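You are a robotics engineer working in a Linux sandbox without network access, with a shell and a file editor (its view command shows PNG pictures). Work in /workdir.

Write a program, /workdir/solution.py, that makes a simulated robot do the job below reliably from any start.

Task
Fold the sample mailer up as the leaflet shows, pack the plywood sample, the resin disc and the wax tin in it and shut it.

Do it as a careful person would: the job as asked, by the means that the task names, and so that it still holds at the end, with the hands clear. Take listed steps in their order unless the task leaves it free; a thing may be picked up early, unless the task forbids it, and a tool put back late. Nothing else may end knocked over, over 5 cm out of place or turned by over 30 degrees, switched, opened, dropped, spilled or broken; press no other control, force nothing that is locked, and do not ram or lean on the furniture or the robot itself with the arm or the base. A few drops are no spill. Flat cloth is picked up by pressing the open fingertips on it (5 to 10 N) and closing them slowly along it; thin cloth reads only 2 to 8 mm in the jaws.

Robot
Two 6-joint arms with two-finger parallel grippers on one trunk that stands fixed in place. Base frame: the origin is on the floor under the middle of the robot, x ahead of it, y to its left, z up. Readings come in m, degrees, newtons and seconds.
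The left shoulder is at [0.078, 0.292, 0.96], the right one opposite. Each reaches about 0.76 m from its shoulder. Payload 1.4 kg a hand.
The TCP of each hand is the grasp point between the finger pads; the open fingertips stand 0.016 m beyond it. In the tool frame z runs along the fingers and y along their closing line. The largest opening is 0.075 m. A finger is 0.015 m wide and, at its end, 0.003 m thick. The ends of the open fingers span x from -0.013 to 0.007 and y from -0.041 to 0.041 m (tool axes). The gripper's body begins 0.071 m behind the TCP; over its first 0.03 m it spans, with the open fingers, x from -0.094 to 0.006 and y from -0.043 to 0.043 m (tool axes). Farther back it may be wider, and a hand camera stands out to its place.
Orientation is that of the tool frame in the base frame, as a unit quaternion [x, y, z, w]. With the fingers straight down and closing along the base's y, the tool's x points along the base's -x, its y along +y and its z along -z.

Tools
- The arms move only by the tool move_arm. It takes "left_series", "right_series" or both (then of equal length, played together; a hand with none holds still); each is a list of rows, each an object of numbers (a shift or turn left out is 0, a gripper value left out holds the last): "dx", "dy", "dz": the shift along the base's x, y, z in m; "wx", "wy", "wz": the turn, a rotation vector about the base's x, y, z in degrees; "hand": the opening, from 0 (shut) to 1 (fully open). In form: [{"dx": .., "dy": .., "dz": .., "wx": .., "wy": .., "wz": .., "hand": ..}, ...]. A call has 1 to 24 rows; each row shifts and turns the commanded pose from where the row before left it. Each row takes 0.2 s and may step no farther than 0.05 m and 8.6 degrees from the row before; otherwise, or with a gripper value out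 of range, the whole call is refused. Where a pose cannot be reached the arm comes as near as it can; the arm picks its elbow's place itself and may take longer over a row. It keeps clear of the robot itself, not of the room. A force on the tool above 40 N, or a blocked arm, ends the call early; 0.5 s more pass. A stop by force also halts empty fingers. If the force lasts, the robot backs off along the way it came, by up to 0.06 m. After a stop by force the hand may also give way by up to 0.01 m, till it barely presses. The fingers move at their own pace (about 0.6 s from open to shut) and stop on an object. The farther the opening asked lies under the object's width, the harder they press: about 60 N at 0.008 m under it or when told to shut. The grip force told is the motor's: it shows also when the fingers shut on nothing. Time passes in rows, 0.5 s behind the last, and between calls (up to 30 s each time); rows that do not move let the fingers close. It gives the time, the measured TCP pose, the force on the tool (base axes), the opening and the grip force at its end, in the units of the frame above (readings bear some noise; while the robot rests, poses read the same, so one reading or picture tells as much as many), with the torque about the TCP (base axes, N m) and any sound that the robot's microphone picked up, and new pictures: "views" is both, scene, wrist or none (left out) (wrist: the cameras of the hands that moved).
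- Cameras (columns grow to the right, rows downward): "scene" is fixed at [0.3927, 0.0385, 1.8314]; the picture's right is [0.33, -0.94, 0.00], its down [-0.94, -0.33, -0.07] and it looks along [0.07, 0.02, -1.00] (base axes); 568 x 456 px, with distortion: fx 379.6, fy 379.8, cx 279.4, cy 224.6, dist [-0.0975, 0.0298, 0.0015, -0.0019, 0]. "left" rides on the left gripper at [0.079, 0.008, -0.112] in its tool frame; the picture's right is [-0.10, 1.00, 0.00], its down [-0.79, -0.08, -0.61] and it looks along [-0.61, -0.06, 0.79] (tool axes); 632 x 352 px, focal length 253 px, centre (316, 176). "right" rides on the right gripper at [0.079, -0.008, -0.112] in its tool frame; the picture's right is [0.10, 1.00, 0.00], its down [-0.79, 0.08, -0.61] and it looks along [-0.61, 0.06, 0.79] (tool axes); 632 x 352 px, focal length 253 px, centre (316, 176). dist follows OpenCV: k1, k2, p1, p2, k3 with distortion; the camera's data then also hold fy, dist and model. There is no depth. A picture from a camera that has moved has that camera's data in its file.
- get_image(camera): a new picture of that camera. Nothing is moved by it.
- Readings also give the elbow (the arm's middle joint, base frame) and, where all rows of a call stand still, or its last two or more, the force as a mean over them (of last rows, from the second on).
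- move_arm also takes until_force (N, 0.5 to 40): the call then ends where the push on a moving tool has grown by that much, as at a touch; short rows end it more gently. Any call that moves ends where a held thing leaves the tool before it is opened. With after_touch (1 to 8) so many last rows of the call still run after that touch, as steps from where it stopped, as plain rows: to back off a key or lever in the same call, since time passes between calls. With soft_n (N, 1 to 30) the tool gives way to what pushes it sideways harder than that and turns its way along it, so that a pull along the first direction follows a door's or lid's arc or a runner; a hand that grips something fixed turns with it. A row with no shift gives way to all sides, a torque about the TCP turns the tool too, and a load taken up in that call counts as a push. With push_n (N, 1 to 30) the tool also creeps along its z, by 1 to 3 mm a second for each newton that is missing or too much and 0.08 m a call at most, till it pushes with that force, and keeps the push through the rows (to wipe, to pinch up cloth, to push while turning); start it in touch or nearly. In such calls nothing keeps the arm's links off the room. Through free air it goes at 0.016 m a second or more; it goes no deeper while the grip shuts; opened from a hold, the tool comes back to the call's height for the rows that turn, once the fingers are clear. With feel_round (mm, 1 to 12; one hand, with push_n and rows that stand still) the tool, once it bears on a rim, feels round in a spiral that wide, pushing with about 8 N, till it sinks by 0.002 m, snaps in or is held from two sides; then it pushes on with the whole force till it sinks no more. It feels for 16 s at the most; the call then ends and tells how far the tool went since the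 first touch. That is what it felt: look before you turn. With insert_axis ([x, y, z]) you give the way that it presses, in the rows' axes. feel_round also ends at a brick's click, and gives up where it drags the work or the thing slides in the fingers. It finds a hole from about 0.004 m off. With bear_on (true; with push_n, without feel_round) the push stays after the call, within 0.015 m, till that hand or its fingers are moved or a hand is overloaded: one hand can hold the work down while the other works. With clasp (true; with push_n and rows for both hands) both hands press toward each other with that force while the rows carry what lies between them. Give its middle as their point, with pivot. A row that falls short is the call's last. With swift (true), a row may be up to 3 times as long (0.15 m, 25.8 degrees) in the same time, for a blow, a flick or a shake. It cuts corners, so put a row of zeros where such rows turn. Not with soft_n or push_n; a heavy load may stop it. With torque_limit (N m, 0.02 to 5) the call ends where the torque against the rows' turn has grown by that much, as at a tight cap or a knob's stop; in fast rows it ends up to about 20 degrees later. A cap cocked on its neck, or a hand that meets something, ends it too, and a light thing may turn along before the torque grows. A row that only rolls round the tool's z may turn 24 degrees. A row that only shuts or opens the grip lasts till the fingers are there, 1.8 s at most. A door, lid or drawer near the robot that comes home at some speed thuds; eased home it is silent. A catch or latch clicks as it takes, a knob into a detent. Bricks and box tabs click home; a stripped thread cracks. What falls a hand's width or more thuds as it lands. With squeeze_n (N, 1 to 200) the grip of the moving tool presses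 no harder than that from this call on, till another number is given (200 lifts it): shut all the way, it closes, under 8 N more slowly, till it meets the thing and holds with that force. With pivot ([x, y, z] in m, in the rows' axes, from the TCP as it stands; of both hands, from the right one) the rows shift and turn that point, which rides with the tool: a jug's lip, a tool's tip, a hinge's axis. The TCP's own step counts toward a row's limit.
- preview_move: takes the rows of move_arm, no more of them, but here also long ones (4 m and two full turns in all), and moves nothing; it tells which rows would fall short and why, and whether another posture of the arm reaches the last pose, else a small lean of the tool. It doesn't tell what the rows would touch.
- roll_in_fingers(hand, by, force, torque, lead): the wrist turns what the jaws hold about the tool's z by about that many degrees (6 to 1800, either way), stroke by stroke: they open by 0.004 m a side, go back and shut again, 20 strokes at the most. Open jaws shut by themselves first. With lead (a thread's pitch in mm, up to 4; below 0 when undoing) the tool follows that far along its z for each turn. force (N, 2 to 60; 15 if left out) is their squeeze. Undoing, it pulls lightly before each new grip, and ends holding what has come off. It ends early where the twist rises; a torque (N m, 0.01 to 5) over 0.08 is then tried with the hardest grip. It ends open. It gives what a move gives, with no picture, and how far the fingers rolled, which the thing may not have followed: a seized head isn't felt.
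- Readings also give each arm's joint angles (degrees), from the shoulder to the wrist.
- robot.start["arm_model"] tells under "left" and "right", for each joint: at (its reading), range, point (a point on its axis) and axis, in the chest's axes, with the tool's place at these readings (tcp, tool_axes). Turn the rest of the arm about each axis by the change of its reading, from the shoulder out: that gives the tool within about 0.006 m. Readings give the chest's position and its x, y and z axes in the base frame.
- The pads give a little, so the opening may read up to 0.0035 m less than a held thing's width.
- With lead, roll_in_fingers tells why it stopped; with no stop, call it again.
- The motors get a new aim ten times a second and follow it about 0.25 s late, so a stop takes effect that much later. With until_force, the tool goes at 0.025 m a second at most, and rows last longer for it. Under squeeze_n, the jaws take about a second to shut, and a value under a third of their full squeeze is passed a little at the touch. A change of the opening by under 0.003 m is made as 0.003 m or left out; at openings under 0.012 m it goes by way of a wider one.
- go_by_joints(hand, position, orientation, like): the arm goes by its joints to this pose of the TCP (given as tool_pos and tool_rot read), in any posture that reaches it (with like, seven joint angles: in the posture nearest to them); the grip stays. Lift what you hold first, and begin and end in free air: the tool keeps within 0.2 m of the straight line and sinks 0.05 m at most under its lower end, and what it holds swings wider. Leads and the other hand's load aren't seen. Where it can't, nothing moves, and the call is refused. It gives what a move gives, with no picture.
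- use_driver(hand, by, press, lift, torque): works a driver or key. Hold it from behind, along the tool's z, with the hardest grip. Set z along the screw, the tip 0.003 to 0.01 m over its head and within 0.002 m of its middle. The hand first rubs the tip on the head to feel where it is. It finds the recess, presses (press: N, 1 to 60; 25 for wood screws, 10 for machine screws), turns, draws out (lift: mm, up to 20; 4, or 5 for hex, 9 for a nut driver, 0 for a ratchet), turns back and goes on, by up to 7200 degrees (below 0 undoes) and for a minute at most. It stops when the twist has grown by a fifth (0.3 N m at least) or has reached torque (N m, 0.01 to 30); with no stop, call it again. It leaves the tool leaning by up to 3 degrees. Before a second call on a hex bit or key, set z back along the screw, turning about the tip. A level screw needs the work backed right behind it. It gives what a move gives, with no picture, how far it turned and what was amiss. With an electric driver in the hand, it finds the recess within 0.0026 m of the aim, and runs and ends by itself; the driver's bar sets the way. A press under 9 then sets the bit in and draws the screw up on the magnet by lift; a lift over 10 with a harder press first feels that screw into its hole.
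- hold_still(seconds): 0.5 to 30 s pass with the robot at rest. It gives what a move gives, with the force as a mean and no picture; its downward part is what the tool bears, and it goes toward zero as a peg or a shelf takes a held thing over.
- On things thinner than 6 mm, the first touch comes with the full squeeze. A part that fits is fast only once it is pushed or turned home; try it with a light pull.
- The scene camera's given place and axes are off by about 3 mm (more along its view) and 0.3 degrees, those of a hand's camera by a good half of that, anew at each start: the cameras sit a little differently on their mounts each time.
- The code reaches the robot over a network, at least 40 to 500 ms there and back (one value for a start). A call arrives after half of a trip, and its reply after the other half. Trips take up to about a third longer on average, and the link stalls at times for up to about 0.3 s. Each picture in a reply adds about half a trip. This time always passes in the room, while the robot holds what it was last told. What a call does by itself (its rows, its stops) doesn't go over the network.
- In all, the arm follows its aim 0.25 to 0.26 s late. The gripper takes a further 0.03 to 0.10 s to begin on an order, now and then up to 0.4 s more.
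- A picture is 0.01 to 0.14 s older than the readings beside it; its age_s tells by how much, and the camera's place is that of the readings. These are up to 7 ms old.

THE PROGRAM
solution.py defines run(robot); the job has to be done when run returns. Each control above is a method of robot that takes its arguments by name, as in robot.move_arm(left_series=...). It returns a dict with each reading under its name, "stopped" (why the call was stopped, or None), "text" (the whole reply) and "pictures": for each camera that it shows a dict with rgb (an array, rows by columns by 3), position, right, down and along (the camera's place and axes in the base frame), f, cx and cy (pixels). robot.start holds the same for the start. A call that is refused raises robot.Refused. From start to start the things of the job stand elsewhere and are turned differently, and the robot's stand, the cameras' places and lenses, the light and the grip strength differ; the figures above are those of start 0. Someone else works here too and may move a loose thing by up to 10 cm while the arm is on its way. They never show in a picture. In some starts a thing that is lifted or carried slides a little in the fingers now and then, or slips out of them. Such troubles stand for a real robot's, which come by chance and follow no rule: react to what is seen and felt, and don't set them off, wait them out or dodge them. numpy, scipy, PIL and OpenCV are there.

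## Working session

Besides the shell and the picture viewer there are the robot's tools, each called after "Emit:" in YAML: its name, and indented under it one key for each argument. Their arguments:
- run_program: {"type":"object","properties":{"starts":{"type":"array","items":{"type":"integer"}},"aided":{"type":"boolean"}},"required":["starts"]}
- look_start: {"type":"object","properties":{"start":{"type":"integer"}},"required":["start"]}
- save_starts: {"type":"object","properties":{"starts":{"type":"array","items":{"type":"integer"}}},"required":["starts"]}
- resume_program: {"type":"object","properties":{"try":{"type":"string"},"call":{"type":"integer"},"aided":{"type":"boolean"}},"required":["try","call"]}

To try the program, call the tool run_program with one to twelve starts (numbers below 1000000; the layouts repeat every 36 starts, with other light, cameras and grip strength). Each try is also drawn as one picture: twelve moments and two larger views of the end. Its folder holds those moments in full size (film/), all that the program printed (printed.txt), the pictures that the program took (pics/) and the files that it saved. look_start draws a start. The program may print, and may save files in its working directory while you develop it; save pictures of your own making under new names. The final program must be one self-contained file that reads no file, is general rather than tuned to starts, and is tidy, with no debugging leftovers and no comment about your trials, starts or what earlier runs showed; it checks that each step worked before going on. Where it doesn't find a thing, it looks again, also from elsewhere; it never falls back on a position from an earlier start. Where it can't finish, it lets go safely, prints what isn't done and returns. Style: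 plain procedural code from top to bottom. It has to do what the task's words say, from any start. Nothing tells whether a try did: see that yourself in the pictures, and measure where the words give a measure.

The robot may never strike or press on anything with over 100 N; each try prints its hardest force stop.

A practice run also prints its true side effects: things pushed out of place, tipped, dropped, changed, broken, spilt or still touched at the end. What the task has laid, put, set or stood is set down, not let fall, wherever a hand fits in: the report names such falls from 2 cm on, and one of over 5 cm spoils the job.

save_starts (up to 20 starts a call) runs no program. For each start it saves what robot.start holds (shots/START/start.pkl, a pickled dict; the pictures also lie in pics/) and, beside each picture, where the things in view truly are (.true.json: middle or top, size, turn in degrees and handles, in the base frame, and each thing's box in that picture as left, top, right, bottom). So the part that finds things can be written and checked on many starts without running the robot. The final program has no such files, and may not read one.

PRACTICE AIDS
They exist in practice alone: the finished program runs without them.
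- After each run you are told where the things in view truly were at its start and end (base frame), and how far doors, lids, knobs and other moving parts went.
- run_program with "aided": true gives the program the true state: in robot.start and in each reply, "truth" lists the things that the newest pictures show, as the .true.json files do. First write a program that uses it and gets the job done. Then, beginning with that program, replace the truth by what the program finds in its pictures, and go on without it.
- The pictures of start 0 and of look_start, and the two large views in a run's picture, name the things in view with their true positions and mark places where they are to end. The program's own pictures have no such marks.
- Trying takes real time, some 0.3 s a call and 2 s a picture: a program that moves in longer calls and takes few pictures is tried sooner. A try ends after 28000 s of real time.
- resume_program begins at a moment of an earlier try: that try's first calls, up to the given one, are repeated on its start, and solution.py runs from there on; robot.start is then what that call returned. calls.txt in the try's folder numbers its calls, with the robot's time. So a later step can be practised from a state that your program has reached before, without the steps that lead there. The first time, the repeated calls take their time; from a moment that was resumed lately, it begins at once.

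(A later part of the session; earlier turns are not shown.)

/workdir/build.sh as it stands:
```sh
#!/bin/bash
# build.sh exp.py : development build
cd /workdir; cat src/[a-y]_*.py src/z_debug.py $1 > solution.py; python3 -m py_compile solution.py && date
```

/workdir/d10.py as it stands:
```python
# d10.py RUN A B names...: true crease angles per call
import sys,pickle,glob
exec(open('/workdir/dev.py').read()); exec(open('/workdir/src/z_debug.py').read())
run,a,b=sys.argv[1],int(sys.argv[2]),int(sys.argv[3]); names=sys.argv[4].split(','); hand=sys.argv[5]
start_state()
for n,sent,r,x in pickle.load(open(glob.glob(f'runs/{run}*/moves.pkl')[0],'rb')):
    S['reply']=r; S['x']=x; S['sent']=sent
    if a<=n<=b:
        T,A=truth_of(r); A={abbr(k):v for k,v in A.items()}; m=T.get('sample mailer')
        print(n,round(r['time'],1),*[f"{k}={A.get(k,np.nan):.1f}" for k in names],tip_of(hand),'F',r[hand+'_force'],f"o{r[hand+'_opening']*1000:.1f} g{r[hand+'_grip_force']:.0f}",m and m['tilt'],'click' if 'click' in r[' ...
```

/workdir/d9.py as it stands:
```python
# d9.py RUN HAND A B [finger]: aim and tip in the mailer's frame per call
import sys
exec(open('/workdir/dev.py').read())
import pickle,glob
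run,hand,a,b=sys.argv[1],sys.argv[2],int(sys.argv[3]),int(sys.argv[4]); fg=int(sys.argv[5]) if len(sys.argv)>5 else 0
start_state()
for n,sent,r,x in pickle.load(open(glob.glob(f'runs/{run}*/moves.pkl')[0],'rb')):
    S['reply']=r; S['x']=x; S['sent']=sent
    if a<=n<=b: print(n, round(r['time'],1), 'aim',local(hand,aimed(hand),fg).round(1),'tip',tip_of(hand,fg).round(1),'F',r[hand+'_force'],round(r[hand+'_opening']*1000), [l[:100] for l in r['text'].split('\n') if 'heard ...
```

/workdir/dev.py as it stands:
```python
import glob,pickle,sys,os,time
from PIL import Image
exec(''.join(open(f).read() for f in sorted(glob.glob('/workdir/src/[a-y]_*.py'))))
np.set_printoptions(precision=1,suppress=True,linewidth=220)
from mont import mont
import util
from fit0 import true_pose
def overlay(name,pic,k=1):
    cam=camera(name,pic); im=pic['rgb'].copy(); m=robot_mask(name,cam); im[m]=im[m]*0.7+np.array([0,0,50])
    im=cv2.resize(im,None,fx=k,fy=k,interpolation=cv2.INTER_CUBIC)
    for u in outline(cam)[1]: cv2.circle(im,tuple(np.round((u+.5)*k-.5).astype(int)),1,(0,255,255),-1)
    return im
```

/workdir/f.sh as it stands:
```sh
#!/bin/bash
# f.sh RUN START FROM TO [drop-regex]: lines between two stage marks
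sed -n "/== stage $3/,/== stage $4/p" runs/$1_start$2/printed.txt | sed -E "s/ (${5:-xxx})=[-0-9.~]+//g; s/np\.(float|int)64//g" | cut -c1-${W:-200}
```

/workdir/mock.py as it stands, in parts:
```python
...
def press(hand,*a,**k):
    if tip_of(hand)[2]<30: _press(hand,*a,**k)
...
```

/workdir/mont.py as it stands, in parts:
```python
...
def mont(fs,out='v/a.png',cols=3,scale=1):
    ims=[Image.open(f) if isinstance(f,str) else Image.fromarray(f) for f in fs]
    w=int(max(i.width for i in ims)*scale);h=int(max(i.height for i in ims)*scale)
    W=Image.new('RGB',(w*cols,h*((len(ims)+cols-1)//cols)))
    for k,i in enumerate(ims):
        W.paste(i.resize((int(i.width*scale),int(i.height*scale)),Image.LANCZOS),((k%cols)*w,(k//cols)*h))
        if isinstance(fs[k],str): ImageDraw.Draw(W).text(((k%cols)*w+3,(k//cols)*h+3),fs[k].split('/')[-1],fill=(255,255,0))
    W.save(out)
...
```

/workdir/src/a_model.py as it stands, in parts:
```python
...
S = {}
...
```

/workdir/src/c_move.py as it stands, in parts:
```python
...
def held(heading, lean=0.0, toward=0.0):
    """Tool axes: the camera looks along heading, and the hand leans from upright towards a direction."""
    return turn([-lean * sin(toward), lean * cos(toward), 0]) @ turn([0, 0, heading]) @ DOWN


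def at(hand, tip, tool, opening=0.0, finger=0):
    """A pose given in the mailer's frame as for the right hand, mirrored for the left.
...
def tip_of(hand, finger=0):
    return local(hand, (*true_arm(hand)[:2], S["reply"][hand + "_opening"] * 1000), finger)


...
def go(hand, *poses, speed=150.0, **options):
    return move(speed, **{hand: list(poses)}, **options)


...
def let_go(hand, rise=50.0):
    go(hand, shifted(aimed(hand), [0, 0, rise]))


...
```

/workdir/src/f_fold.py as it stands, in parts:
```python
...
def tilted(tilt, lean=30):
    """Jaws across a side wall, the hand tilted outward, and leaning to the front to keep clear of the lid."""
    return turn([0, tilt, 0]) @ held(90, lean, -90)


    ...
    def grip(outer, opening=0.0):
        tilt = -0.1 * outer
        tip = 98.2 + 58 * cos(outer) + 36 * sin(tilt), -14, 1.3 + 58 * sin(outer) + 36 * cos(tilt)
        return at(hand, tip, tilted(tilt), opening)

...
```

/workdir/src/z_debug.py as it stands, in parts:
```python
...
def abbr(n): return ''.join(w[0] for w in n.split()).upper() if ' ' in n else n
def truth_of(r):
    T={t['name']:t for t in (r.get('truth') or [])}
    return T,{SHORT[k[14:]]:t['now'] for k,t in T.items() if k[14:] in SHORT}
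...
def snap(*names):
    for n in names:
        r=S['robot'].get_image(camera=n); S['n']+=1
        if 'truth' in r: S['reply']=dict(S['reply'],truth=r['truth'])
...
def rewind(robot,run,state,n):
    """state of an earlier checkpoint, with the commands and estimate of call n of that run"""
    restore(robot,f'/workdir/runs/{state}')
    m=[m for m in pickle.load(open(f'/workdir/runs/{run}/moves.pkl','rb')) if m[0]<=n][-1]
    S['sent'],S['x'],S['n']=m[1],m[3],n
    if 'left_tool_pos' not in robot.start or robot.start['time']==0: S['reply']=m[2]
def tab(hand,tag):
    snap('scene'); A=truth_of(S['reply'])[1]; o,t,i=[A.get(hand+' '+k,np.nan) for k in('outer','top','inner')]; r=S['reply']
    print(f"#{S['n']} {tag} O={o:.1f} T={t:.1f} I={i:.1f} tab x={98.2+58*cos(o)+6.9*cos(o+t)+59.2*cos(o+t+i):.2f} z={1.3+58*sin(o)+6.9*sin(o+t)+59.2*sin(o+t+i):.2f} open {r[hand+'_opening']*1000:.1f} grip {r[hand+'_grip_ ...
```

```bash
cd /workdir
W=170 ./f.sh 060 0 2 6 | grep -vE "guess|pic |!!" | head -70
```

```text
== stage 2
#226 283s/446 held L [ 37.7 -12.   31.2] F[-6.9  4.1  9.3] o0 front=139.8 back=37.3 lid=0.6 LFE=-10.4 RFE=-10.4 RBE=0.3 RW=0.3 M[402.   3. 741.] -94 t0
#231 288s/457 check front front=81.1 back=37.3 lid=0.6 LFE=-0.7 RFE=-0.7 RBE=0.3 RW=0.3 M[402.   3. 741.] -94 t0
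   est  [406.9   0.8 -93.6] front=81~1 back=38~0 LW=31~1
#255 325s/514 held L [ 62.4 -95.   94. ] F[ 1.9 -0.7  0.9] o0 front=79.1 lid=13.0 flap=0.9 LFE=-0.7 LW=25.5 RFE=-0.7 RBE=-5.9 RW=0.3 RT=1.9 M[395.   9. 742.] -91 t0
#260 331s/527 check back back=78.6 lid=1.3 flap=0.9 LBE=-1.1 LW=25.5 RFE=-0.7 RBE=-1.1 RW=0.3 RT=1.3 M[395.   9. 742.] -91 t0
   est  [398.1   7.4 -91.5] front=80~0 back=78~1 LW=31~1
   checkpoint 260
== stage 3
#273 346s/546 before L [121.4  74.5  17.5] F[-2.1  0.3  2.2] o0 front=79.0 back=78.6 LBE=-1.0 LW=25.5 RFE=-0.7 RBE=-1.0 RT=1.3 M[395.  10. 741.] -91 t0
#282 358s/566 held L [70.3 37.5 23.2] F[-2.3  0.9  0.5] o0 front=79.0 back=69.9 LFE=-0.7 LBE=145.9 LW=25.5 RFE=-0.6 RBE=-1.0 RT=1.2 M[396.  10. 741.] -91 t0
#286 362s/574 check left back ear front=79.0 back=69.9 LBE=84.1 LW=25.5 RFE=-0.6 RBE=-1.0 RT=1.2 M[396.  11. 741.] -91 t0
   est  [400.6   8.7 -91.3] front=79~1 back=70~1 LBE=90~7 LW=30~1
#287 365s/577 before L [122.1 -75.1  15.2] F[-0.1  0.4  2.1] o0 front=79.0 back=69.9 LFE=-0.7 LBE=84.1 RFE=-0.6 RBE=-1.0 RT=1.2 M[397.  11. 741.] -91 t0
#296 376s/596 held L [ 71.9 -32.6  22.1] F[ 2.3  0.3 -1.5] o0 front=70.6 back=69.9 LFE=152.6 LBE=84.1 RFE=-0.6 RBE=-1.0 RT=1.2 M[398.  11. 741.] -91 t0
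#300 379s/604 check left front ear front=70.6 back=69.9 LFE=88.3 LBE=84.1 RFE=-0.6 RBE=-1.0 RT=1.2 M[398.  11. 741.] -91 t0
   est  [401.5   9.5 -91.3] front=72~1 back=70~1 LFE=92~7 LBE=89~6 LW=30~1
   checkpoint 302
== stage 4
#314 398s/627 before R [122.   78.6  11.8] F[-0.2 -0.5  1.8] o0 front=70.6 back=69.9 LFE=88.3 LBE=84.1 RBE=-1.0 RW=0.3 RT=1.2 M[398.  11. 741.] -91 t0
#323 410s/647 held R [70.5 41.3 22.6] F[0.3 0.1 0.6] o0 front=70.6 back=63.6 LFE=88.3 LBE=84.1 RFE=-0.6 RBE=151.9 RW=0.3 RT=1.2 M[399.  11. 741.] -91 t0
#327 414s/656 check right back ear front=70.6 back=63.6 LFE=88.2 LBE=84.1 RBE=87.8 RW=0.3 RT=1.2 M[399.  11. 741.] -91 t0
   est  [403.7   8.5 -91.2] front=71~1 back=64~1 LFE=93~6 LBE=87~5 LW=29~1 RBE=90~6
#328 416s/660 before R [122.9 -75.6  11.2] F[ 0.6 -1.5 -0.4] o0 front=70.6 back=63.6 LFE=88.2 LBE=84.1 RFE=-0.6 RBE=87.8 RT=1.2 M[400.  10. 741.] -91 t0
#337 428s/677 held R [ 71.  -36.2  23.1] F[ 2.  -0.9  0.1] o0 front=69.8 back=63.8 LFE=88.2 LBE=84.0 RFE=163.0 RBE=87.8 RT=1.1 M[402.   9. 741.] -90 t0
#341 431s/685 check right front ear front=69.6 back=63.8 LFE=88.2 LBE=84.0 RFE=94.5 RBE=87.8 RT=1.1 M[402.   9. 741.] -91 t0
   est  [406.1   7.5 -90.6] front=70~1 back=64~1 LFE=93~6 LBE=87~5 LW=29~1 RFE=93~7 RBE=90~5
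   checkpoint 343
== stage 5
#358 454s/717 held L [ 64.6  58.8 168.2] F[ 6.5  0.3 -0.1] o0 front=69.6 back=83.7 lid=6.9 flap=6.1 LW=25.6 RFE=94.5 RBE=87.7 RW=-1.7 RT=1.1 M[403.  10. 741.] -90 t0
#365 466s/735 held L [ 37.7 -54.5  48.5] F[-2.8  0.3  0.5] o0 front=85.5 back=79.1 lid=1.4 LFE=88.2 LBE=84.0 RFE=94.5 RBE=87.7 RW=-1.5 RT=1.1 M[404.  10. 741.] -90 t0
#368 470s/743 squared front=81.4 back=79.1 lid=1.4 RFE=94.5 RBE=87.7 RW=-1.5 RT=1.1 M[404.  11. 741.] -90 t0
   est  [406.9   7.  -90.5] front=81~4 back=79~4 lid=2~4 LFE=92~5 LBE=82~2 LW=29~1 RFE=94~7 RBE=89~4
#375 478s/756 push 18 level 1.6 L [215.5 -21.2   2.6] F[-1.9  4.6  1.6] o60 front=81.4 back=79.1 LFE=88.2 LBE=84.0 RFE=94.5 RBE=87.7 RT=1.1 M[404.  11. 741.] -90 t0
#377 482s/762 up L [182.5 -22.   65. ] F[ 0.   0.6 -1.4] o60 front=81.3 back=79.0 LFE=88.2 LBE=84.0 LW=25.6 LO=0.4 LT=2.2 LI=-1.5 RFE=94.5 RBE=87.7 M[405.  11. 741.] -90 
#379 483s/766 free L [231.5 -21.4  47.9] F[0.6 0.  1.4] o60 front=81.3 back=79.0 lid=1.4 LFE=88.2 LO=0.4 LT=2.2 LI=-1.5 RFE=94.5 RBE=87.7 RT=1.1 M[405.  11. 741.] -90 t0
   est  [408.5   8.  -90.4] front=82~4 back=80~1 LFE=92~5 LBE=82~2 LW=29~1 RFE=94~7 RBE=89~4
#385 490s/778 push 20 level 1.9 L [214.8 -19.9   3.3] F[-1.4  6.4  1.5] o60 front=81.3 back=79.0 LFE=88.2 LBE=84.0 LT=2.4 LI=-1.3 RFE=94.5 RBE=87.7 RT=1.1 M[405.  12. 741
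#387 494s/785 up L [188.8 -19.6  65.4] F[2.  1.9 0. ] o60 front=81.3 back=79.0 LFE=88.2 LBE=84.0 LW=25.6 LO=12.6 LT=29.2 LI=14.5 RFE=94.5 RBE=87.7 M[405.  12. 741.] -90 t
#389 496s/789 free L [232.1 -20.   46.2] F[-0.5  0.2  2.7] o60 front=81.3 back=79.0 lid=1.3 LFE=88.2 LT=10.0 LI=1.0 RFE=94.5 RBE=87.7 RT=1.1 M[405.  12. 741.] -90 t0
   est  [409.2   8.6 -90.2] front=83~4 back=81~1 LFE=92~5 LBE=82~2 LW=29~1 LT=11~3 RFE=94~7 RBE=89~4
#392 499s/796 up L [171.4 -20.4  54.9] F[ 0.5  1.6 -1.5] o70 front=81.3 back=79.0 LFE=88.2 LBE=84.0 LW=25.6 LO=8.4 LT=51.2 LI=12.3 RFE=94.5 RBE=87.7 M[405.  12. 741.] -90
#395 504s/805 over L [113.1 -19.1  19.4] F[-1.2  2.   2.4] o70 front=80.4 back=76.4 LFE=94.4 LBE=94.3 LW=25.6 LT=153.9 LI=9.5 RFE=94.4 RBE=87.7 M[406.  12. 741.] -90 t0
#397 506s/810 creased front=80.3 back=76.3 LFE=88.3 LBE=84.1 LW=25.6 LT=88.6 LI=3.6 RFE=94.4 RBE=87.7 M[406.  12. 741.] -90 t0
#399 511s/817 gripped L [155.5 -13.8  38.2] F[-0.9  0.6  0.4] o2 front=80.3 back=76.3 LFE=88.2 LBE=84.1 LO=0.6 LT=84.9 LI=4.3 RFE=94.4 RBE=87.7 RT=1.0 M[406.  13. 741.] -
#402 516s/828 raised L [110.2 -14.4  93.6] F[ 0.   2.6 -3.2] o2 front=80.3 back=76.3 LFE=88.2 LBE=84.1 LW=25.6 LO=70.9 LT=29.3 LI=-2.2 RFE=94.4 RBE=87.7 M[406.  14. 742.]
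#406 520s/836 raised front=80.3 back=76.3 lid=1.2 LW=25.6 LT=54.8 LI=0.9 RFE=94.4 RBE=87.7 RW=-1.4 RT=1.0 M[407.  14. 741.] -90 t0
#408 522s/841 before L [150.1 -17.1  17.6] F[0.4 0.7 3. ] o54 front=80.3 back=76.3 LFE=88.2 LBE=84.1 LO=53.1 LT=96.3 LI=4.0 RFE=94.4 RBE=87.7 RT=1.0 M[407.  14. 741.] -90
#418 533s/861 narrowed L [86.4  1.2 12.9] F[ 0.9 -3.1 -1.3] o30 front=80.2 back=76.6 LFE=89.1 LBE=88.9 LW=25.6 LO=88.7 LT=78.7 LI=80.3 RFE=94.4 RBE=87.7 M[407.  14. 741.]
#420 535s/865 squeezed L [93.3  0.6 12.7] F[-0.3  2.   0.5] o8 front=80.2 back=76.6 LFE=89.9 LBE=89.9 LW=25.6 LO=90.4 LT=67.3 LI=112.7 RFE=94.4 RBE=87.6 RO=0.3 M[408.  14
#424 light O=89.7 T=71.1 I=102.6 tab x=85.18 z=2.76 open 13.2 grip 5 F[ 0.9 -0.2  0. ] tip [93.6  1.4 26.7]
#426 dragged O=89.9 T=69.6 I=108.8 tab x=90.08 z=2.54 open 10.2 grip 6 F[-2.1  0.8  9.5] tip [95.   1.7 16. ]
#428 open O=89.7 T=69.7 I=108.7 tab x=90.08 z=2.56 open 18.2 grip 0 F[-1.5  0.7  0. ] tip [95.8  0.7 14.4]
#431 light O=90.0 T=68.8 I=111.3 tab x=91.87 z=2.60 open 8.6 grip 39 F[ 1.5 -1.2  0.1] tip [95.3  0.9 27.4]
#433 dragged O=90.4 T=69.4 I=110.6 tab x=91.73 z=2.48 open 8.6 grip 40 F[-11.2   1.6  30. ] tip [97.8 -0.4 20.6]
#435 open O=90.0 T=69.2 I=105.8 tab x=86.59 z=2.78 open 17.5 grip 0 F[ 0.6 -1.3  1.7] tip [96.  -0.8 13.6]
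#438 light O=89.4 T=73.2 I=98.8 tab x=83.37 z=2.83 open 14.5 grip 5 F[-0.9  0.3 -0.4] tip [94.1  0.8 26.8]
#440 dragged O=89.9 T=69.5 I=108.3 tab x=89.47 z=2.58 open 10.9 grip 4 F[-2.8  1.4  8.9] tip [95.2  2.6 16.5]
#442 open O=89.7 T=69.8 I=108.1 tab x=89.56 z=2.57 open 17.8 grip 0 F[-0.3  1.   2.1] tip [95.3  1.5 15.4]
#445 light O=90.1 T=69.2 I=110.9 tab x=91.85 z=2.54 open 8.6 grip 51 F[-3.3  3.5 -0.1] tip [95.7  0.  26.9]
#447 dragged O=90.1 T=71.2 I=108.9 tab x=91.77 z=2.31 open 9.2 grip 6 F[-0.2 -0.9  5.4] tip [96.2  3.5 15.9]
#449 open O=89.9 T=69.8 I=104.6 tab x=85.95 z=2.79 open 18.2 grip 0 F[-0.2  0.4  1. ] tip [96.1  0.9 13.6]
#456 571s/945 pressed L [93.6 -7.5 65.7] F[-3.3  1.5 10.5] o0 front=80.1 back=76.6 LFE=88.3 LBE=89.3 LW=25.6 LO=52.7 LT=60.4 LI=56.6 RFE=94.3 RBE=87.6 RO=0.3 M[409.  15. 
#461 575s/955 locked LFE=88.3 LBE=84.1 LW=25.6 LO=51.7 LT=60.3 LI=56.6 RFE=94.3 RW=-1.3 RO=0.3 RT=0.9 M[410.  15. 741.] -90 t0
   est  [413.2  11.7 -89.5] front=83~1 back=79~1 lid=-3~1 LFE=90~1 LBE=90~1 LW=19~2 LO=86~2 LT=90~3 LI=90~3 RFE=94~7 RBE=88~2
   checkpoint 461
== stage 6
```

```bash
cd /workdir && W=170 ./f.sh 060 20 2 7 | grep -vE "guess|pic |!!|est " | grep -E "held|over|up |raised|creased|squared|before|narrowed|squeezed|pressed|locked" | cut -c1-200 | head -50
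```

```text
#195 225s/398 held L [ 36.5 -11.   31.2] F[-7.1  2.8  8.3] o0 front=139.3 back=38.6 lid=0.6 LFE=-9.3 RFE=-9.3 RBE=0.3 RW=0.4 M[400.  -2. 741.] -94 t0
#223 264s/471 held L [ 63.  -95.1  95. ] F[ 2.2 -0.3  0.9] o0 front=79.4 lid=12.3 flap=0.7 LFE=-0.7 LW=27.1 RFE=-0.7 RBE=-5.1 RW=0.4 RT=1.7 M[391.   5. 742.] -91 t0
#239 282s/503 before L [121.5  75.1  14.8] F[-1.4  0.5  2.4] o0 front=79.4 back=78.4 lid=1.4 LBE=-1.1 LW=27.1 RFE=-0.7 RBE=-1.1 RT=1.3 M[391.   5. 741.] -91 t0
#248 294s/526 held L [70.3 36.9 23. ] F[-1.7  1.5  0.7] o0 front=79.3 back=69.6 lid=1.1 LFE=-0.7 LBE=146.8 LW=27.1 RFE=-0.7 RBE=-1.0 RT=1.3 M[392.   6. 741.] -91 t0
#253 300s/539 before L [120.3 -74.7  13.9] F[-0.5 -0.3  2.3] o0 front=79.3 back=69.6 lid=1.1 LFE=-0.7 LBE=84.6 RFE=-0.7 RBE=-1.0 RT=1.3 M[392.   6. 741.] -91 t0
#262 311s/559 held L [ 70.9 -32.4  21.2] F[ 2.5 -0.8 -0.4] o0 front=71.1 back=69.6 lid=1.0 LFE=160.3 LBE=84.6 RFE=-0.7 RBE=-1.0 RT=1.2 M[395.   7. 741.] -92 t0
#279 330s/590 before R [122.4  78.4   9.9] F[ 0.8 -0.2  1.3] o0 front=71.1 back=69.6 LFE=92.3 LBE=84.5 RBE=-1.0 RW=0.3 RT=1.2 M[395.   7. 741.] -92 t0
#288 341s/610 held R [70.  41.9 24.2] F[-1.6 -0.9  1.6] o0 front=71.1 back=64.5 lid=0.9 LFE=92.3 LBE=84.5 RFE=-0.6 RBE=152.0 RW=0.3 RT=1.2 M[396.   6. 741.] -92 t0
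#293 348s/621 before R [122.1 -75.2   9.8] F[-1.  -2.1  2.1] o0 front=71.1 back=64.5 LFE=92.3 LBE=84.5 LW=27.0 RFE=-0.6 RBE=87.6 RT=1.2 M[396.   6. 741.] -92 t0
#302 358s/641 held R [ 71.7 -36.7  23.1] F[ 0.9 -0.8  0.3] o0 front=70.1 back=64.6 LFE=92.2 LBE=84.5 LW=27.0 RFE=165.7 RBE=87.6 RT=1.1 M[399.   4. 741.] -91 t0
#322 382s/678 held L [ 64.2  58.6 167.4] F[ 5.5 -0.1 -0.1] o0 front=70.0 back=84.4 lid=6.1 flap=4.8 LFE=92.2 LW=27.0 RFE=95.6 RBE=87.6 RW=-0.9 RT=1.1 M[400.   5. 741.] -9
#329 393s/699 held L [ 38.  -54.6  47.4] F[-0.7  0.   1.4] o0 front=86.5 back=78.7 lid=1.4 LFE=92.2 LBE=84.5 LW=27.0 RFE=95.6 RBE=87.6 RW=-0.9 RT=1.1 M[401.   6. 741.] -9
#332 397s/706 squared front=80.9 back=78.7 lid=1.4 LW=27.0 RFE=95.6 RBE=87.6 RW=-0.9 RT=1.1 M[401.   6. 741.] -90 t0
#341 408s/724 up L [187.9 -20.1  62.2] F[1.  3.  0.1] o61 front=80.9 back=78.6 LFE=92.2 LBE=84.5 LW=27.0 LO=9.2 LT=32.1 LI=17.6 RFE=95.6 RBE=87.5 RT=1.1 M[401.   6. 741.]
#346 412s/733 up L [168.  -21.   52.9] F[-0.5  3.7 -0.7] o71 front=80.9 back=78.6 LFE=92.2 LBE=84.5 LW=27.0 LO=14.9 LT=37.9 LI=17.3 RFE=95.6 RBE=87.5 M[402.   6. 741.] -9
#349 418s/742 over L [109.7 -19.4  17.8] F[-1.1  2.5  3.8] o70 front=80.9 back=76.7 LFE=98.1 LBE=97.3 LW=27.0 LT=154.7 LI=12.3 RFE=95.6 RBE=87.5 M[402.   6. 741.] -90 t0
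#351 420s/746 creased front=80.8 back=76.7 LFE=92.3 LBE=84.6 LW=27.0 LT=88.8 LI=6.4 RFE=95.6 RBE=87.5 M[402.   6. 741.] -90 t0
#356 429s/764 raised L [108.5 -15.   91.5] F[-0.9  2.8 -3.3] o2 front=80.8 back=76.6 LFE=92.3 LBE=84.6 LW=27.0 LO=73.3 LT=24.6 RFE=95.6 RBE=87.5 M[402.   7. 742.] -90 t0
#360 433s/773 raised front=80.8 back=76.6 lid=1.2 LW=27.0 LT=50.4 LI=3.5 RFE=95.6 RBE=87.5 RW=-0.9 RT=1.0 M[402.   7. 741.] -90 t0
#362 436s/778 before L [148.2 -16.8  15.9] F[-0.8  2.1  4.4] o54 front=80.8 back=76.6 LFE=92.3 LBE=84.6 LW=27.0 LO=56.4 LT=98.8 LI=7.2 RFE=95.6 RBE=87.5 RT=1.0 M[403.   8
#372 445s/798 narrowed L [86.9  0.7 11.8] F[ 1.4 -1.5 -0.8] o29 front=80.8 back=77.0 LFE=89.1 LBE=89.0 LW=27.0 LO=88.7 LT=80.1 LI=80.4 RFE=95.6 RBE=87.5 M[403.   8. 741.]
#374 447s/803 squeezed L [93.3 -0.5 11. ] F[ 2.   0.2 -0.5] o9 front=80.7 back=77.1 LFE=89.9 LBE=89.9 LW=27.0 LO=90.4 LT=68.4 LI=111.6 RFE=95.5 RBE=87.5 M[403.   8. 741.]
#412 481s/888 pressed L [90.4 -5.8 60.3] F[-1.2 -0.4  8.5] o0 front=88.3 back=87.8 LFE=89.4 LBE=89.4 LW=27.0 LO=89.7 LT=94.8 LI=85.7 RFE=95.5 RBE=87.5 M[405.   9. 741.] -
#417 486s/898 locked LFE=89.4 LBE=89.4 LW=27.0 LO=89.5 LT=94.4 LI=84.9 RFE=95.5 RW=-0.8 RT=1.0 M[405.   9. 741.] -90 t0
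#436 508s/937 up R [182.9 -20.3  63.4] F[ 0.   0.4 -1. ] o60 front=88.3 back=87.0 LFE=89.4 LBE=89.3 LO=89.5 LT=94.4 LI=84.9 RFE=95.5 RT=1.7 RI=-1.3 M[404.   9. 741.] -91 
#445 518s/958 up R [179.5 -20.   61.6] F[ 0.4  0.3 -1.1] o60 front=88.4 back=87.0 LFE=89.4 LBE=89.3 LO=89.5 LT=94.4 LI=84.9 RFE=95.5 RT=3.8 RI=-0.3 M[405.   8. 741.] -91 
#453 528s/979 up R [185.4 -18.4  63.9] F[ 0.  -2.6 -0.5] o60 front=88.4 back=87.1 LFE=89.4 LBE=89.3 LO=89.5 LT=94.4 LI=84.8 RFE=95.5 RO=10.6 RT=33.5 RI=16.4 M[406.   8. 7
#458 532s/990 up R [169.6 -19.7  53.2] F[ 0.8 -3.  -0.6] o70 front=88.4 back=87.1 LFE=89.4 LBE=89.3 LO=89.5 LT=94.4 LI=84.8 RFE=95.5 RO=14.8 RT=38.4 RI=15.7 M[406.   8. 7
#461 538s/1001 over R [110.2 -18.4  18.9] F[-0.8 -1.8  3.4] o70 front=88.4 back=87.2 LFE=89.4 LBE=89.3 LO=89.5 LT=94.4 LI=84.8 RFE=100.3 RBE=99.7 RI=10.8 M[406.   8. 741.
#463 540s/1006 creased front=88.4 back=87.2 LFE=89.4 LBE=89.3 LO=89.5 LT=94.4 LI=84.8 RFE=95.6 RT=89.8 RI=5.1 M[406.   8. 741.] -91 t0
#468 548s/1024 raised R [109.  -13.6  91.8] F[-0.4 -2.6 -2. ] o2 front=88.4 back=87.2 LFE=89.4 LBE=89.3 LO=89.5 LT=94.4 LI=84.8 RFE=95.6 RW=-0.8 RT=26.5 RI=-0.6 M[407.   
#472 553s/1032 raised front=88.4 back=87.2 lid=-2.5 LFE=89.4 LBE=89.3 LW=19.2 LO=89.5 LT=94.4 LI=84.8 RT=52.6 RI=2.2 M[407.   7. 741.] -91 t0
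#474 555s/1037 before R [148.8 -15.8  16.1] F[-2.1 -1.7  3.6] o54 front=88.5 LFE=89.4 LBE=89.3 LO=89.5 LT=94.4 LI=84.8 RFE=95.6 RBE=87.6 RO=56.6 RT=101.9 RI=5.8 M[407.   
#484 565s/1061 narrowed R [86.   1.1 11.7] F[0.5 2.2 0.1] o29 front=88.5 LFE=89.4 LBE=89.3 LO=89.5 LT=94.5 LI=84.8 RFE=93.0 RBE=89.5 RO=90.0 RT=98.6 RI=60.1 M[407.   6. 7
#486 566s/1065 squeezed R [93.1  0.3 11.3] F[-1.3 -1.3  4. ] o8 front=88.6 LFE=89.4 LBE=89.3 LO=89.5 LT=94.5 LI=84.8 RFE=89.8 RBE=89.8 RO=90.4 RT=69.5 RI=110.6 M[408.   6
#501 580s/1100 pressed R [93.  -6.4 63. ] F[-2.5 -1.6  8.4] o0 front=89.3 LFE=89.4 LBE=89.4 LO=89.5 LT=94.5 LI=84.8 RFE=90.0 RBE=90.0 RO=90.4 RT=92.7 RI=86.6 M[409.   6. 
#506 585s/1110 locked LFE=89.4 LW=22.6 LO=89.5 LT=94.5 LI=84.8 RFE=89.4 RBE=89.4 RW=-0.8 RO=89.5 RT=92.9 RI=86.4 M[409.   6. 741.] -92 t0
```

```bash
cd /workdir && cat > exp.py <<'E'


def experiment(robot):
    rewind(robot,'060_start0','060_start0/state_343.pkl',420)
    hand,holder='left','right'
    def across(hand, x, opening, z, y=0):
        return at(hand, (x, y, z), tilted(0, 32), opening)
    def both(tag):
        tab(hand,tag); A=truth_of(S['reply'])[1]; print('      ',*[f"{abbr(k)}={A.get(k,np.nan):.1f}" for k in ('front','back','right front ear','right back ear')],tip_of(holder),S['reply'][holder+'_force'],S['reply'][holder+'_opening'],S['reply'][holder+'_grip_force'])
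    tool = held(90, 31, -65)
    go(holder, at(holder, (50, -4, 30), tool), at(holder, (60, -10, 105), tool), across(holder,95,30,90,0))
    go(holder, across(holder,95,30,60,18), across(holder,95,30,24,22)); both('straddle')
    go(hand, across(hand,95, 13, 12), squeeze_n=200)
    go(hand, across(hand,95, 13, 36)); both('high')
    go(holder, across(holder,95,0,24,22),squeeze_n=12); both('ear')
    for z in (18,12,7):
        go(holder, across(holder,95,0,z,22-(24-z)*0.3),speed=30); both(f'ear {z}')
    snap('left','right')
    go(hand, across(hand,95, 7, 36)); both('grip')
    for z in (30,24,18,12):
        go(hand, across(hand,95, 7, z),speed=30); both(f'z {z}')
    go(hand, across(hand,95, 18, 14)); both('open')
    go(holder, across(holder,95,24,14,18),squeeze_n=200); both('ear free')
    wall=94.5
    go(hand, at(hand, (wall, -7, 78), tilted(0), 30), at(hand, (wall - 2, -7, 78), tilted(0)))
    go(hand, at(hand, (wall - 2, -7, 64), tilted(0)))
    press(hand, 10, 4); both('pressed')
    let_go(hand,30); both('off')
E
./build.sh exp.py
```

```text
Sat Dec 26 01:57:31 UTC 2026
```

Emit:
resume_program:
  try: "060_start0"
  call: 420
  aided: true

```text
start 0: the program ran to its end; ended at 566 s after 37 calls; force stops 0; side effects: none; picture: runs/063_start0/film.png
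truly, at the start (base frame, m): sample mailer middle [0.485, 0.105, 0.741], turned -11.0 degrees; plywood sample middle [0.366, -0.074, 0.749], turned -64.0 degrees; sample mailer inside top [0.486, 0.109, 0.743], turned -11.0 degrees; resin disc middle [0.378, -0.205, 0.748], turned -20.0 degrees; wax tin middle [0.426, 0.418, 0.749], turned 174.0 degrees; sample mailer left front ear middle [0.358, 0.055, 0.741], turned to -0.0 degrees (shut 90.0, open 0.0); sample mailer left inner wall middle [0.298, 0.142, 0.741], turned to -0.0 degrees (shut 90.0, open 0.0); sample mailer left wall top middle [0.328, 0.136, 0.741], turned to -0.0 degrees (shut 90.0, open 0.0); sample mailer left outer wall middle [0.36, 0.13, 0.741], turned to -0.0 degrees (shut 90.0, open 0.0); sample mailer front wall middle [0.471, 0.031, 0.741], turned to 0.0 degrees (shut 90.0, open 0.0); sample mailer left back ear middle [0.387, 0.2, 0.741], turned to 0.0 degrees (shut 90.0, open 0.0); sample mailer left lid wing middle [0.408, 0.272, 0.741], turned to 0.0 degrees (shut 90.0, open 0.0); sample mailer back wall middle [0.5, 0.18, 0.741], turned to -0.0 degrees (shut 90.0, open 0.0); sample mailer lid middle [0.514, 0.252, 0.741], turned to -0.0 degrees (shut 90.0, open 0.0); sample mailer right front ear middle [0.584, 0.011, 0.741], turned to -0.0 degrees (shut 90.0, open 0.0); sample mailer tuck flap middle [0.527, 0.321, 0.741], turned to -0.0 degrees (shut 90.0, open 0.0)
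truly, at the end (base frame, m): sample mailer middle [0.413, 0.013, 0.741], turned -91.0 degrees; plywood sample middle [0.379, -0.409, 0.749], turned -90.0 degrees; sample mailer inside top [0.417, 0.013, 0.743], turned -91.0 degrees; resin disc middle [0.512, -0.408, 0.748], turned -61.0 degrees; wax tin middle [0.426, 0.418, 0.749], turned 174.0 degrees; sample mailer right back ear middle [0.445, -0.083, 0.772], turned to 87.8 degrees (shut 90.0, open 0.0); sample mailer right front ear middle [0.38, -0.082, 0.772], turned to 88.6 degrees (shut 90.0, open 0.0); sample mailer right outer wall middle [0.412, -0.114, 0.742], turned to 0.9 degrees (shut 90.0, open 0.0); sample mailer left wall top middle [0.415, 0.108, 0.801], turned to 72.1 degrees (shut 90.0, open 0.0); sample mailer right wall top middle [0.411, -0.147, 0.742], turned to 0.9 degrees (shut 90.0, open 0.0); sample mailer left front ear middle [0.383, 0.109, 0.772], turned to 89.4 degrees (shut 90.0, open 0.0); sample mailer left inner wall middle [0.415, 0.105, 0.773], turned to 106.9 degrees (shut 90.0, open 0.0); sample mailer left outer wall middle [0.415, 0.112, 0.771], turned to 89.9 degrees (shut 90.0, open 0.0); sample mailer left lid wing middle [0.473, 0.118, 0.844], turned to 25.6 degrees (shut 90.0, open 0.0); sample mailer left back ear middle [0.447, 0.108, 0.772], turned to 89.4 degrees (shut 90.0, open 0.0); sample mailer right inner wall middle [0.411, -0.178, 0.743], turned to -0.0 degrees (shut 90.0, open 0.0)
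truly, parts that move: sample mailer left front ear turns from 90 (shut) to 0 (open) degrees: -0 at the start, -0 to 89.9 on the way, 89.4 at the end; sample mailer left inner wall turns from 90 (shut) to 0 (open) degrees: -0 at the start, -0 to 113.3 on the way, 106.9 at the end; sample mailer left wall top turns from 90 (shut) to 0 (open) degrees: -0 at the start, -0 to 74.7 on the way, 72.1 at the end; sample mailer left outer wall turns from 90 (shut) to 0 (open) degrees: -0 at the start, -0 to 90.4 on the way, 89.9 at the end; sample mailer front wall turns from 90 (shut) to 0 (open) degrees: 0 at the start, 0 to 80.2 on the way, 80.2 at the end; sample mailer left back ear turns from 90 (shut) to 0 (open) degrees: 0 at the start, 0 to 89.9 on the way, 89.4 at the end; sample mailer left lid wing turns from 90 (shut) to 0 (open) degrees: 0 at the start, 0 to 25.6 on the way, 25.6 at the end; sample mailer back wall turns from 90 (shut) to 0 (open) degrees: -0 at the start, -0 to 76.6 on the way, 76.6 at the end
2 -1.5] tip [94.   1.1 36.8]
       front=nan back=nan RFE=88.6 RBE=88.2 [93.4 23.1 23.7] [0.7, 0.5, 0.9] 0.0026 15.4
#430 ear 18 O=89.5 T=71.0 I=104.4 tab x=86.94 z=2.64 open 13.2 grip 0 F[ 0.2 -0.6 -1.3] tip [93.7  1.  37.2]
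       front=nan back=nan RFE=88.6 RBE=88.7 [93.1 23.4 20.4] [-2.4, -0.1, 9.1] 0.0026 14.5
#432 ear 12 O=89.5 T=70.8 I=104.4 tab x=86.74 z=2.68 open 13.2 grip 0 F[-0.8 -1.2 -2.2] tip [93.6  0.9 37.2]
       front=nan back=nan RFE=88.6 RBE=89.3 [93.1 24.5 17.6] [-6.7, -2.2, 12.7] 0.0026 15.7
#434 ear 7 O=89.5 T=70.8 I=104.3 tab x=86.64 z=2.69 open 13.2 grip 0 F[ 0.3 -1.  -2. ] tip [93.7  0.9 37.2]
       front=nan back=nan RFE=88.6 RBE=88.9 [92.8 24.5 13.9] [-4.8, 0.2, 10.4] 0.0026 15.1
#438 grip O=89.9 T=69.8 I=110.2 tab x=91.73 z=2.49 open 8.9 grip 14 F[-0.9  0.5 -0.6] tip [94.8  0.6 38.1]
       front=nan back=nan RFE=88.6 RBE=89.1 [92.9 24.  12.5] [-3.2, -0.8, 9.6] 0.0026 14.2
#440 z 30 O=89.9 T=70.3 I=109.8 tab x=91.81 z=2.44 open 8.9 grip 15 F[-6.5  4.1 14. ] tip [95.9  0.7 36.3]
       front=nan back=nan RFE=88.6 RBE=89.2 [92.8 24.2 12.3] [-3.0, -1.1, 9.5] 0.0026 14.3
#442 z 24 O=90.0 T=72.1 I=108.0 tab x=91.74 z=2.22 open 9.2 grip 15 F[-6.8  1.2 17.5] tip [95.8  2.3 32. ]
       front=nan back=nan RFE=88.6 RBE=89.1 [92.8 24.5 12.2] [-2.1, 0.1, 9.3] 0.0026 14.5
#444 z 18 O=90.2 T=73.5 I=106.7 tab x=91.79 z=2.04 open 9.2 grip 17 F[-7.6  3.2 18.8] tip [95.3  4.2 27.5]
       front=nan back=nan RFE=88.6 RBE=89.1 [92.6 24.6 12.5] [-2.2, 0.1, 7.4] 0.0026 14.3
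#446 z 12 O=90.3 T=74.7 I=105.5 tab x=91.75 z=1.89 open 9.2 grip 15 F[-7.   0.8 18.8] tip [95.1  6.3 22. ]
       front=nan back=nan RFE=88.6 RBE=89.1 [92.8 24.8 12.5] [-2.6, -0.9, 8.1] 0.0026 14.4
#448 open O=90.0 T=73.6 I=105.4 tab x=90.55 z=2.06 open 18.2 grip 0 F[ 3.3 -2.3 -1.1] tip [97.1  0.6 15. ]
       front=nan back=nan RFE=88.6 RBE=89.2 [92.8 24.6 12.4] [-2.5, 0.2, 8.7] 0.0026 15.0
#450 ear free O=89.9 T=73.6 I=105.4 tab x=90.55 z=2.07 open 18.2 grip 0 F[ 1.2 -0.4  0.5] tip [97.2  0.4 14.8]
       front=nan back=nan RFE=88.6 RBE=87.9 [97.2 19.7 13.1] [-1.5, 1.4, -2.5] 0.0238 0.0
#455 pressed O=89.9 T=71.5 I=107.4 tab x=90.52 z=2.31 open 0.0 grip 45 F[-4.7  3.2  8.6] tip [95.1 -7.5 65.5]
       front=nan back=nan RFE=88.6 RBE=87.8 [97.1 19.9 13.2] [-0.3, 0.7, -1.5] 0.0238 0.1
#457 off O=89.9 T=72.1 I=106.9 tab x=90.60 z=2.24 open 0.0 grip 45 F[ 0.8  0.2 -2.9] tip [94.5 -7.2 92.6]
       front=nan back=nan RFE=88.6 RBE=87.8 [97.1 20.  13.3] [-0.6, 0.2, -1.2] 0.0238 0.0
```

```bash
cd /workdir && ls runs/063_start0/pics | tr '\n' ' '; head -12 runs/063_start0/printed.txt | cut -c1-170; cat mont.py
```

```text
469_scene.json 469_scene.png 472_scene.json 472_scene.png 475_scene.json 475_scene.png 477_scene.json 477_scene.png 479_scene.json 479_scene.png 481_scene.json 481_scene.png 483_scene.json 483_scene.png 484_left.json 484_left.png 485_right.json 485_right.png 487_scene.json 487_scene.png 489_scene.json 489_scene.png 491_scene.json 491_scene.png 493_scene.json 493_scene.png 495_scene.json 495_scene.png 497_scene.json 497_scene.png 499_scene.json 499_scene.png 504_scene.json 504_scene.png 506_scene.json 506_scene.png #423 straddle O=90.1 T=66.7 I=113.3 tab x=91.86 z=2.82 open 8.3 grip 60 F[ 1.1 -0.1  0. ] tip [91.2  0.8 13.2]
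       front=nan back=nan RFE=94.4 RBE=87.6 [95.9 23.9 24.8] [-1.3, 1.0, 1.5] 0.03 0.1
#426 high O=89.8 T=69.3 I=106.1 tab x=87.00 z=2.77 open 13.5 grip 0 F[ 1.  -0.4 -2.8] tip [96.3  0.9 36.5]
       front=nan back=nan RFE=94.3 RBE=87.6 [96.  23.8 24.7] [0.0, 0.9, 1.5] 0.03 0.0
#428 ear O=89.5 T=70.7 I=104.8 tab x=87.05 z=2.66 open 13.2 grip 0 F[ 0.4 -0.2 -1.5] tip [94.   1.1 36.8]
       front=nan back=nan RFE=88.6 RBE=88.2 [93.4 23.1 23.7] [0.7, 0.5, 0.9] 0.0026 15.4
#430 ear 18 O=89.5 T=71.0 I=104.4 tab x=86.94 z=2.64 open 13.2 grip 0 F[ 0.2 -0.6 -1.3] tip [93.7  1.  37.2]
       front=nan back=nan RFE=88.6 RBE=88.7 [93.1 23.4 20.4] [-2.4, -0.1, 9.1] 0.0026 14.5
#432 ear 12 O=89.5 T=70.8 I=104.4 tab x=86.74 z=2.68 open 13.2 grip 0 F[-0.8 -1.2 -2.2] tip [93.6  0.9 37.2]
       front=nan back=nan RFE=88.6 RBE=89.3 [93.1 24.5 17.6] [-6.7, -2.2, 12.7] 0.0026 15.7
#434 ear 7 O=89.5 T=70.8 I=104.3 tab x=86.64 z=2.69 open 13.2 grip 0 F[ 0.3 -1.  -2. ] tip [93.7  0.9 37.2]
       front=nan back=nan RFE=88.6 RBE=88.9 [92.8 24.5 13.9] [-4.8, 0.2, 10.4] 0.0026 15.1
import sys,glob
from PIL import Image,ImageDraw
def mont(fs,out='v/a.png',cols=3,scale=1):
    ims=[Image.open(f) if isinstance(f,str) else Image.fromarray(f) for f in fs]
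    w=int(max(i.width for i in ims)*scale);h=int(max(i.height for i in ims)*scale)
    W=Image.new('RGB',(w*cols,h*((len(ims)+cols-1)//cols)))
    for k,i in enumerate(ims):
        W.paste(i.resize((int(i.width*scale),int(i.height*scale)),Image.LANCZOS),((k%cols)*w,(k//cols)*h))
        if isinstance(fs[k],str): ImageDraw.Draw(W).text(((k%cols)*w+3,(k//cols)*h+3),fs[k].split('/')[-1],fill=(255,255,0))
    W.save(out)
if __name__=='__main__': mont(sys.argv[3:],cols=int(sys.argv[1]),scale=float(sys.argv[2]))
```

```bash
cd /workdir && python3 - <<'E'
from PIL import Image
import numpy as np
from mont import mont
p='runs/063_start0/pics/'
ims=[np.array(Image.open(p+f'{n}_scene.png').crop((190,130,370,280)).resize((630,525),Image.LANCZOS)) for n in (475,483)]
ims+=[np.array(Image.open(p+f)) for f in ('484_left.png','485_right.png')]
mont(ims,cols=2)
E
```

```text
(no output)
```

View /workdir/v/a.png

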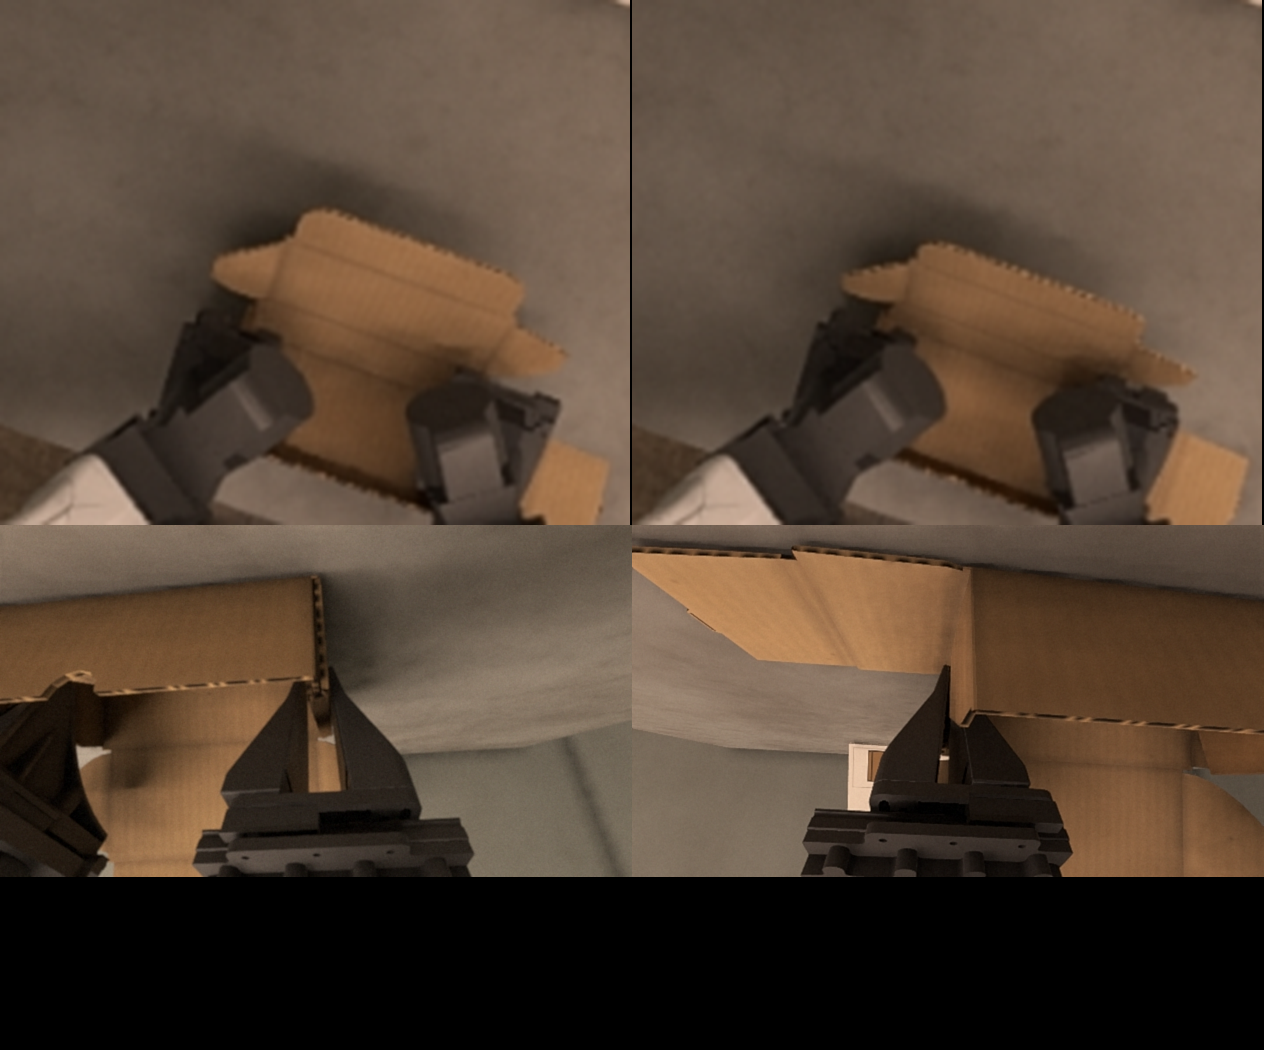

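```bash
cd /workdir && python3 d10.py 063 446 457 LO,LT,LI,front,back left; python3 d9.py 063 left 450 456; python3 d10.py 060_start20 384 413 LO,LT,LI,front,back left; python3 d9.py 060_start20 left 404 412
```

```text
447 557.3 LO=90.1 LT=73.6 LI=105.4 front=nan back=nan [97.1  0.6 15. ] F [3.3, -2.3, -1.1] o18.2 g0 0 
449 558.6 LO=89.9 LT=73.6 LI=105.4 front=nan back=nan [97.2  0.4 14.8] F [1.2, -0.4, 0.5] o18.2 g0 0 
451 561.0 LO=89.9 LT=73.6 LI=105.4 front=nan back=nan [95.7 -8.  78.7] F [0.1, 0.1, -1.2] o0.0 g45 0 
452 561.9 LO=89.8 LT=70.7 LI=108.2 front=nan back=nan [94.9 -7.6 66.4] F [-0.9, 1.5, 2.9] o0.0 g45 0 
453 562.9 LO=89.8 LT=71.0 LI=107.9 front=nan back=nan [95.3 -7.5 65.7] F [-2.4, 0.8, 7.8] o0.0 g45 0 
454 563.8 LO=89.9 LT=71.5 LI=107.4 front=nan back=nan [95.1 -7.5 65.5] F [-4.7, 3.2, 8.6] o0.0 g45 0 
456 565.1 LO=89.9 LT=72.1 LI=106.9 front=nan back=nan [94.5 -7.2 92.6] F [0.8, 0.2, -2.9] o0.0 g45 0 
451 561.0 aim [92.5 -7.  78. ] tip [95.7 -8.  78.7] F [0.1, 0.1, -1.2] 0 []
452 561.9 aim [92.5 -7.  64. ] tip [94.9 -7.6 66.4] F [-0.9, 1.5, 2.9] 0 []
453 562.9 aim [92.5 -7.  62.2] tip [95.3 -7.5 65.7] F [-2.4, 0.8, 7.8] 0 []
454 563.8 aim [92.5 -7.  61.2] tip [95.1 -7.5 65.5] F [-4.7, 3.2, 8.6] 0 []
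456 565.1 aim [92.5 -7.  91.2] tip [94.5 -7.2 92.6] F [0.8, 0.2, -2.9] 0 []
384 456.2 LO=89.7 LT=70.4 LI=104.2 front=80.7 back=77.3 [93.7 -0.8 24. ] F [0.9, 0.2, -0.5] o12.8 g5 0 
386 458.5 LO=90.4 LT=71.5 LI=108.6 front=80.7 back=77.5 [95.6  0.5 14. ] F [-3.0, 1.1, 13.8] o8.4 g44 0 
388 460.1 LO=90.2 LT=71.3 LI=107.6 front=80.7 back=77.6 [93.7 -0.2 10.6] F [-1.0, 0.3, 0.1] o18.4 g0 0 
390 461.4 LO=90.0 LT=71.3 LI=107.6 front=80.7 back=77.6 [93.5 -0.3 23.6] F [-0.1, 0.0, -1.3] o18.4 g0 0 
391 462.8 LO=90.0 LT=71.7 LI=108.5 front=80.6 back=77.7 [95.3 -0.4 24.3] F [-3.3, 2.1, 0.0] o8.6 g46 0 
393 464.9 LO=90.2 LT=74.2 LI=106.0 front=80.6 back=77.9 [94.8  2.1 12.8] F [-1.4, 0.8, 6.2] o9.2 g5 0 
395 466.5 LO=89.8 LT=73.9 LI=105.2 front=80.6 back=78.0 [94.3  0.8 11.4] F [-0.9, -0.4, 1.3] o18.4 g0 0 
397 467.8 LO=89.5 LT=76.2 LI=102.9 front=80.6 back=78.1 [94.3 -0.4 24. ] F [0.7, -0.1, -3.0] o18.4 g0 0 
398 469.2 LO=89.6 LT=77.0 LI=103.3 front=80.6 back=78.1 [95.4 -1.4 23.8] F [2.5, -1.7, 0.5] o8.6 g46 0 
400 471.3 LO=89.6 LT=78.2 LI=102.1 front=80.6 back=78.3 [95.3  1.8 12.5] F [-0.5, 0.8, 6.3] o9.6 g5 0 
402 472.9 LO=89.5 LT=77.8 LI=101.3 front=80.6 back=78.4 [94.8 -0.  10.8] F [-1.9, 0.8, 0.0] o18.4 g0 0 
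404 474.2 LO=89.5 LT=77.9 LI=101.2 front=80.6 back=78.4 [93.3 -0.5 10.6] F [0.2, 0.0, 1.5] o30.4 g0 0 
405 476.2 LO=89.5 LT=78.0 LI=101.1 front=80.6 back=78.5 [91.7 -7.5 76.2] F [0.5, 0.5, -1.0] o0.0 g37 0 
406 477.1 LO=89.5 LT=78.0 LI=101.1 front=80.6 back=78.5 [91.5 -7.4 64.4] F [-4.5, 2.9, 6.1] o0.0 g38 0 
407 477.9 LO=89.5 LT=78.0 LI=101.1 front=80.6 back=78.6 [91.1 -6.3 63.4] F [-0.6, 0.2, 2.8] o0.0 g38 0 
408 478.8 LO=89.5 LT=80.1 LI=99.1 front=80.6 back=78.7 [90.7 -6.2 62.7] F [-0.9, 0.7, 5.1] o0.0 g37 0 click
409 479.6 LO=89.6 LT=81.6 LI=97.6 front=87.4 back=79.2 [90.8 -6.2 61.9] F [-1.4, 1.0, 7.5] o0.0 g37 0 
410 480.5 LO=89.5 LT=86.2 LI=93.1 front=88.2 back=87.8 [90.7 -6.2 61.6] F [-1.5, 0.5, 5.9] o0.0 g38 0 
411 481.4 LO=89.7 LT=94.8 LI=85.7 front=88.3 back=87.8 [90.4 -5.8 60.3] F [-1.2, -0.4, 8.5] o0.0 g38 0 
413 483.3 LO=89.5 LT=94.4 LI=nan front=88.3 back=87.9 [168.5 -11.8 108.3] F [3.3, -1.4, -0.3] o0.0 g37 0 
404 474.2 aim [94.6  0.  12. ] tip [93.3 -0.5 10.6] F [0.2, 0.0, 1.5] 30 []
405 476.2 aim [92.6 -7.  78. ] tip [91.7 -7.5 76.2] F [0.5, 0.5, -1.0] 0 []
406 477.1 aim [92.6 -7.  64. ] tip [91.5 -7.4 64.4] F [-4.5, 2.9, 6.1] 0 []
407 477.9 aim [92.6 -7.  63. ] tip [91.1 -6.3 63.4] F [-0.6, 0.2, 2.8] 0 []
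408 478.8 aim [92.6 -7.  61.2] tip [90.7 -6.2 62.7] F [-0.9, 0.7, 5.1] 0 ['heard: click']
409 479.6 aim [92.6 -7.  60. ] tip [90.8 -6.2 61.9] F [-1.4, 1.0, 7.5] 0 []
410 480.5 aim [92.6 -7.  59. ] tip [90.7 -6.2 61.6] F [-1.5, 0.5, 5.9] 0 []
411 481.4 aim [92.6 -7.  58. ] tip [90.4 -5.8 60.3] F [-1.2, -0.4, 8.5] 0 []
```

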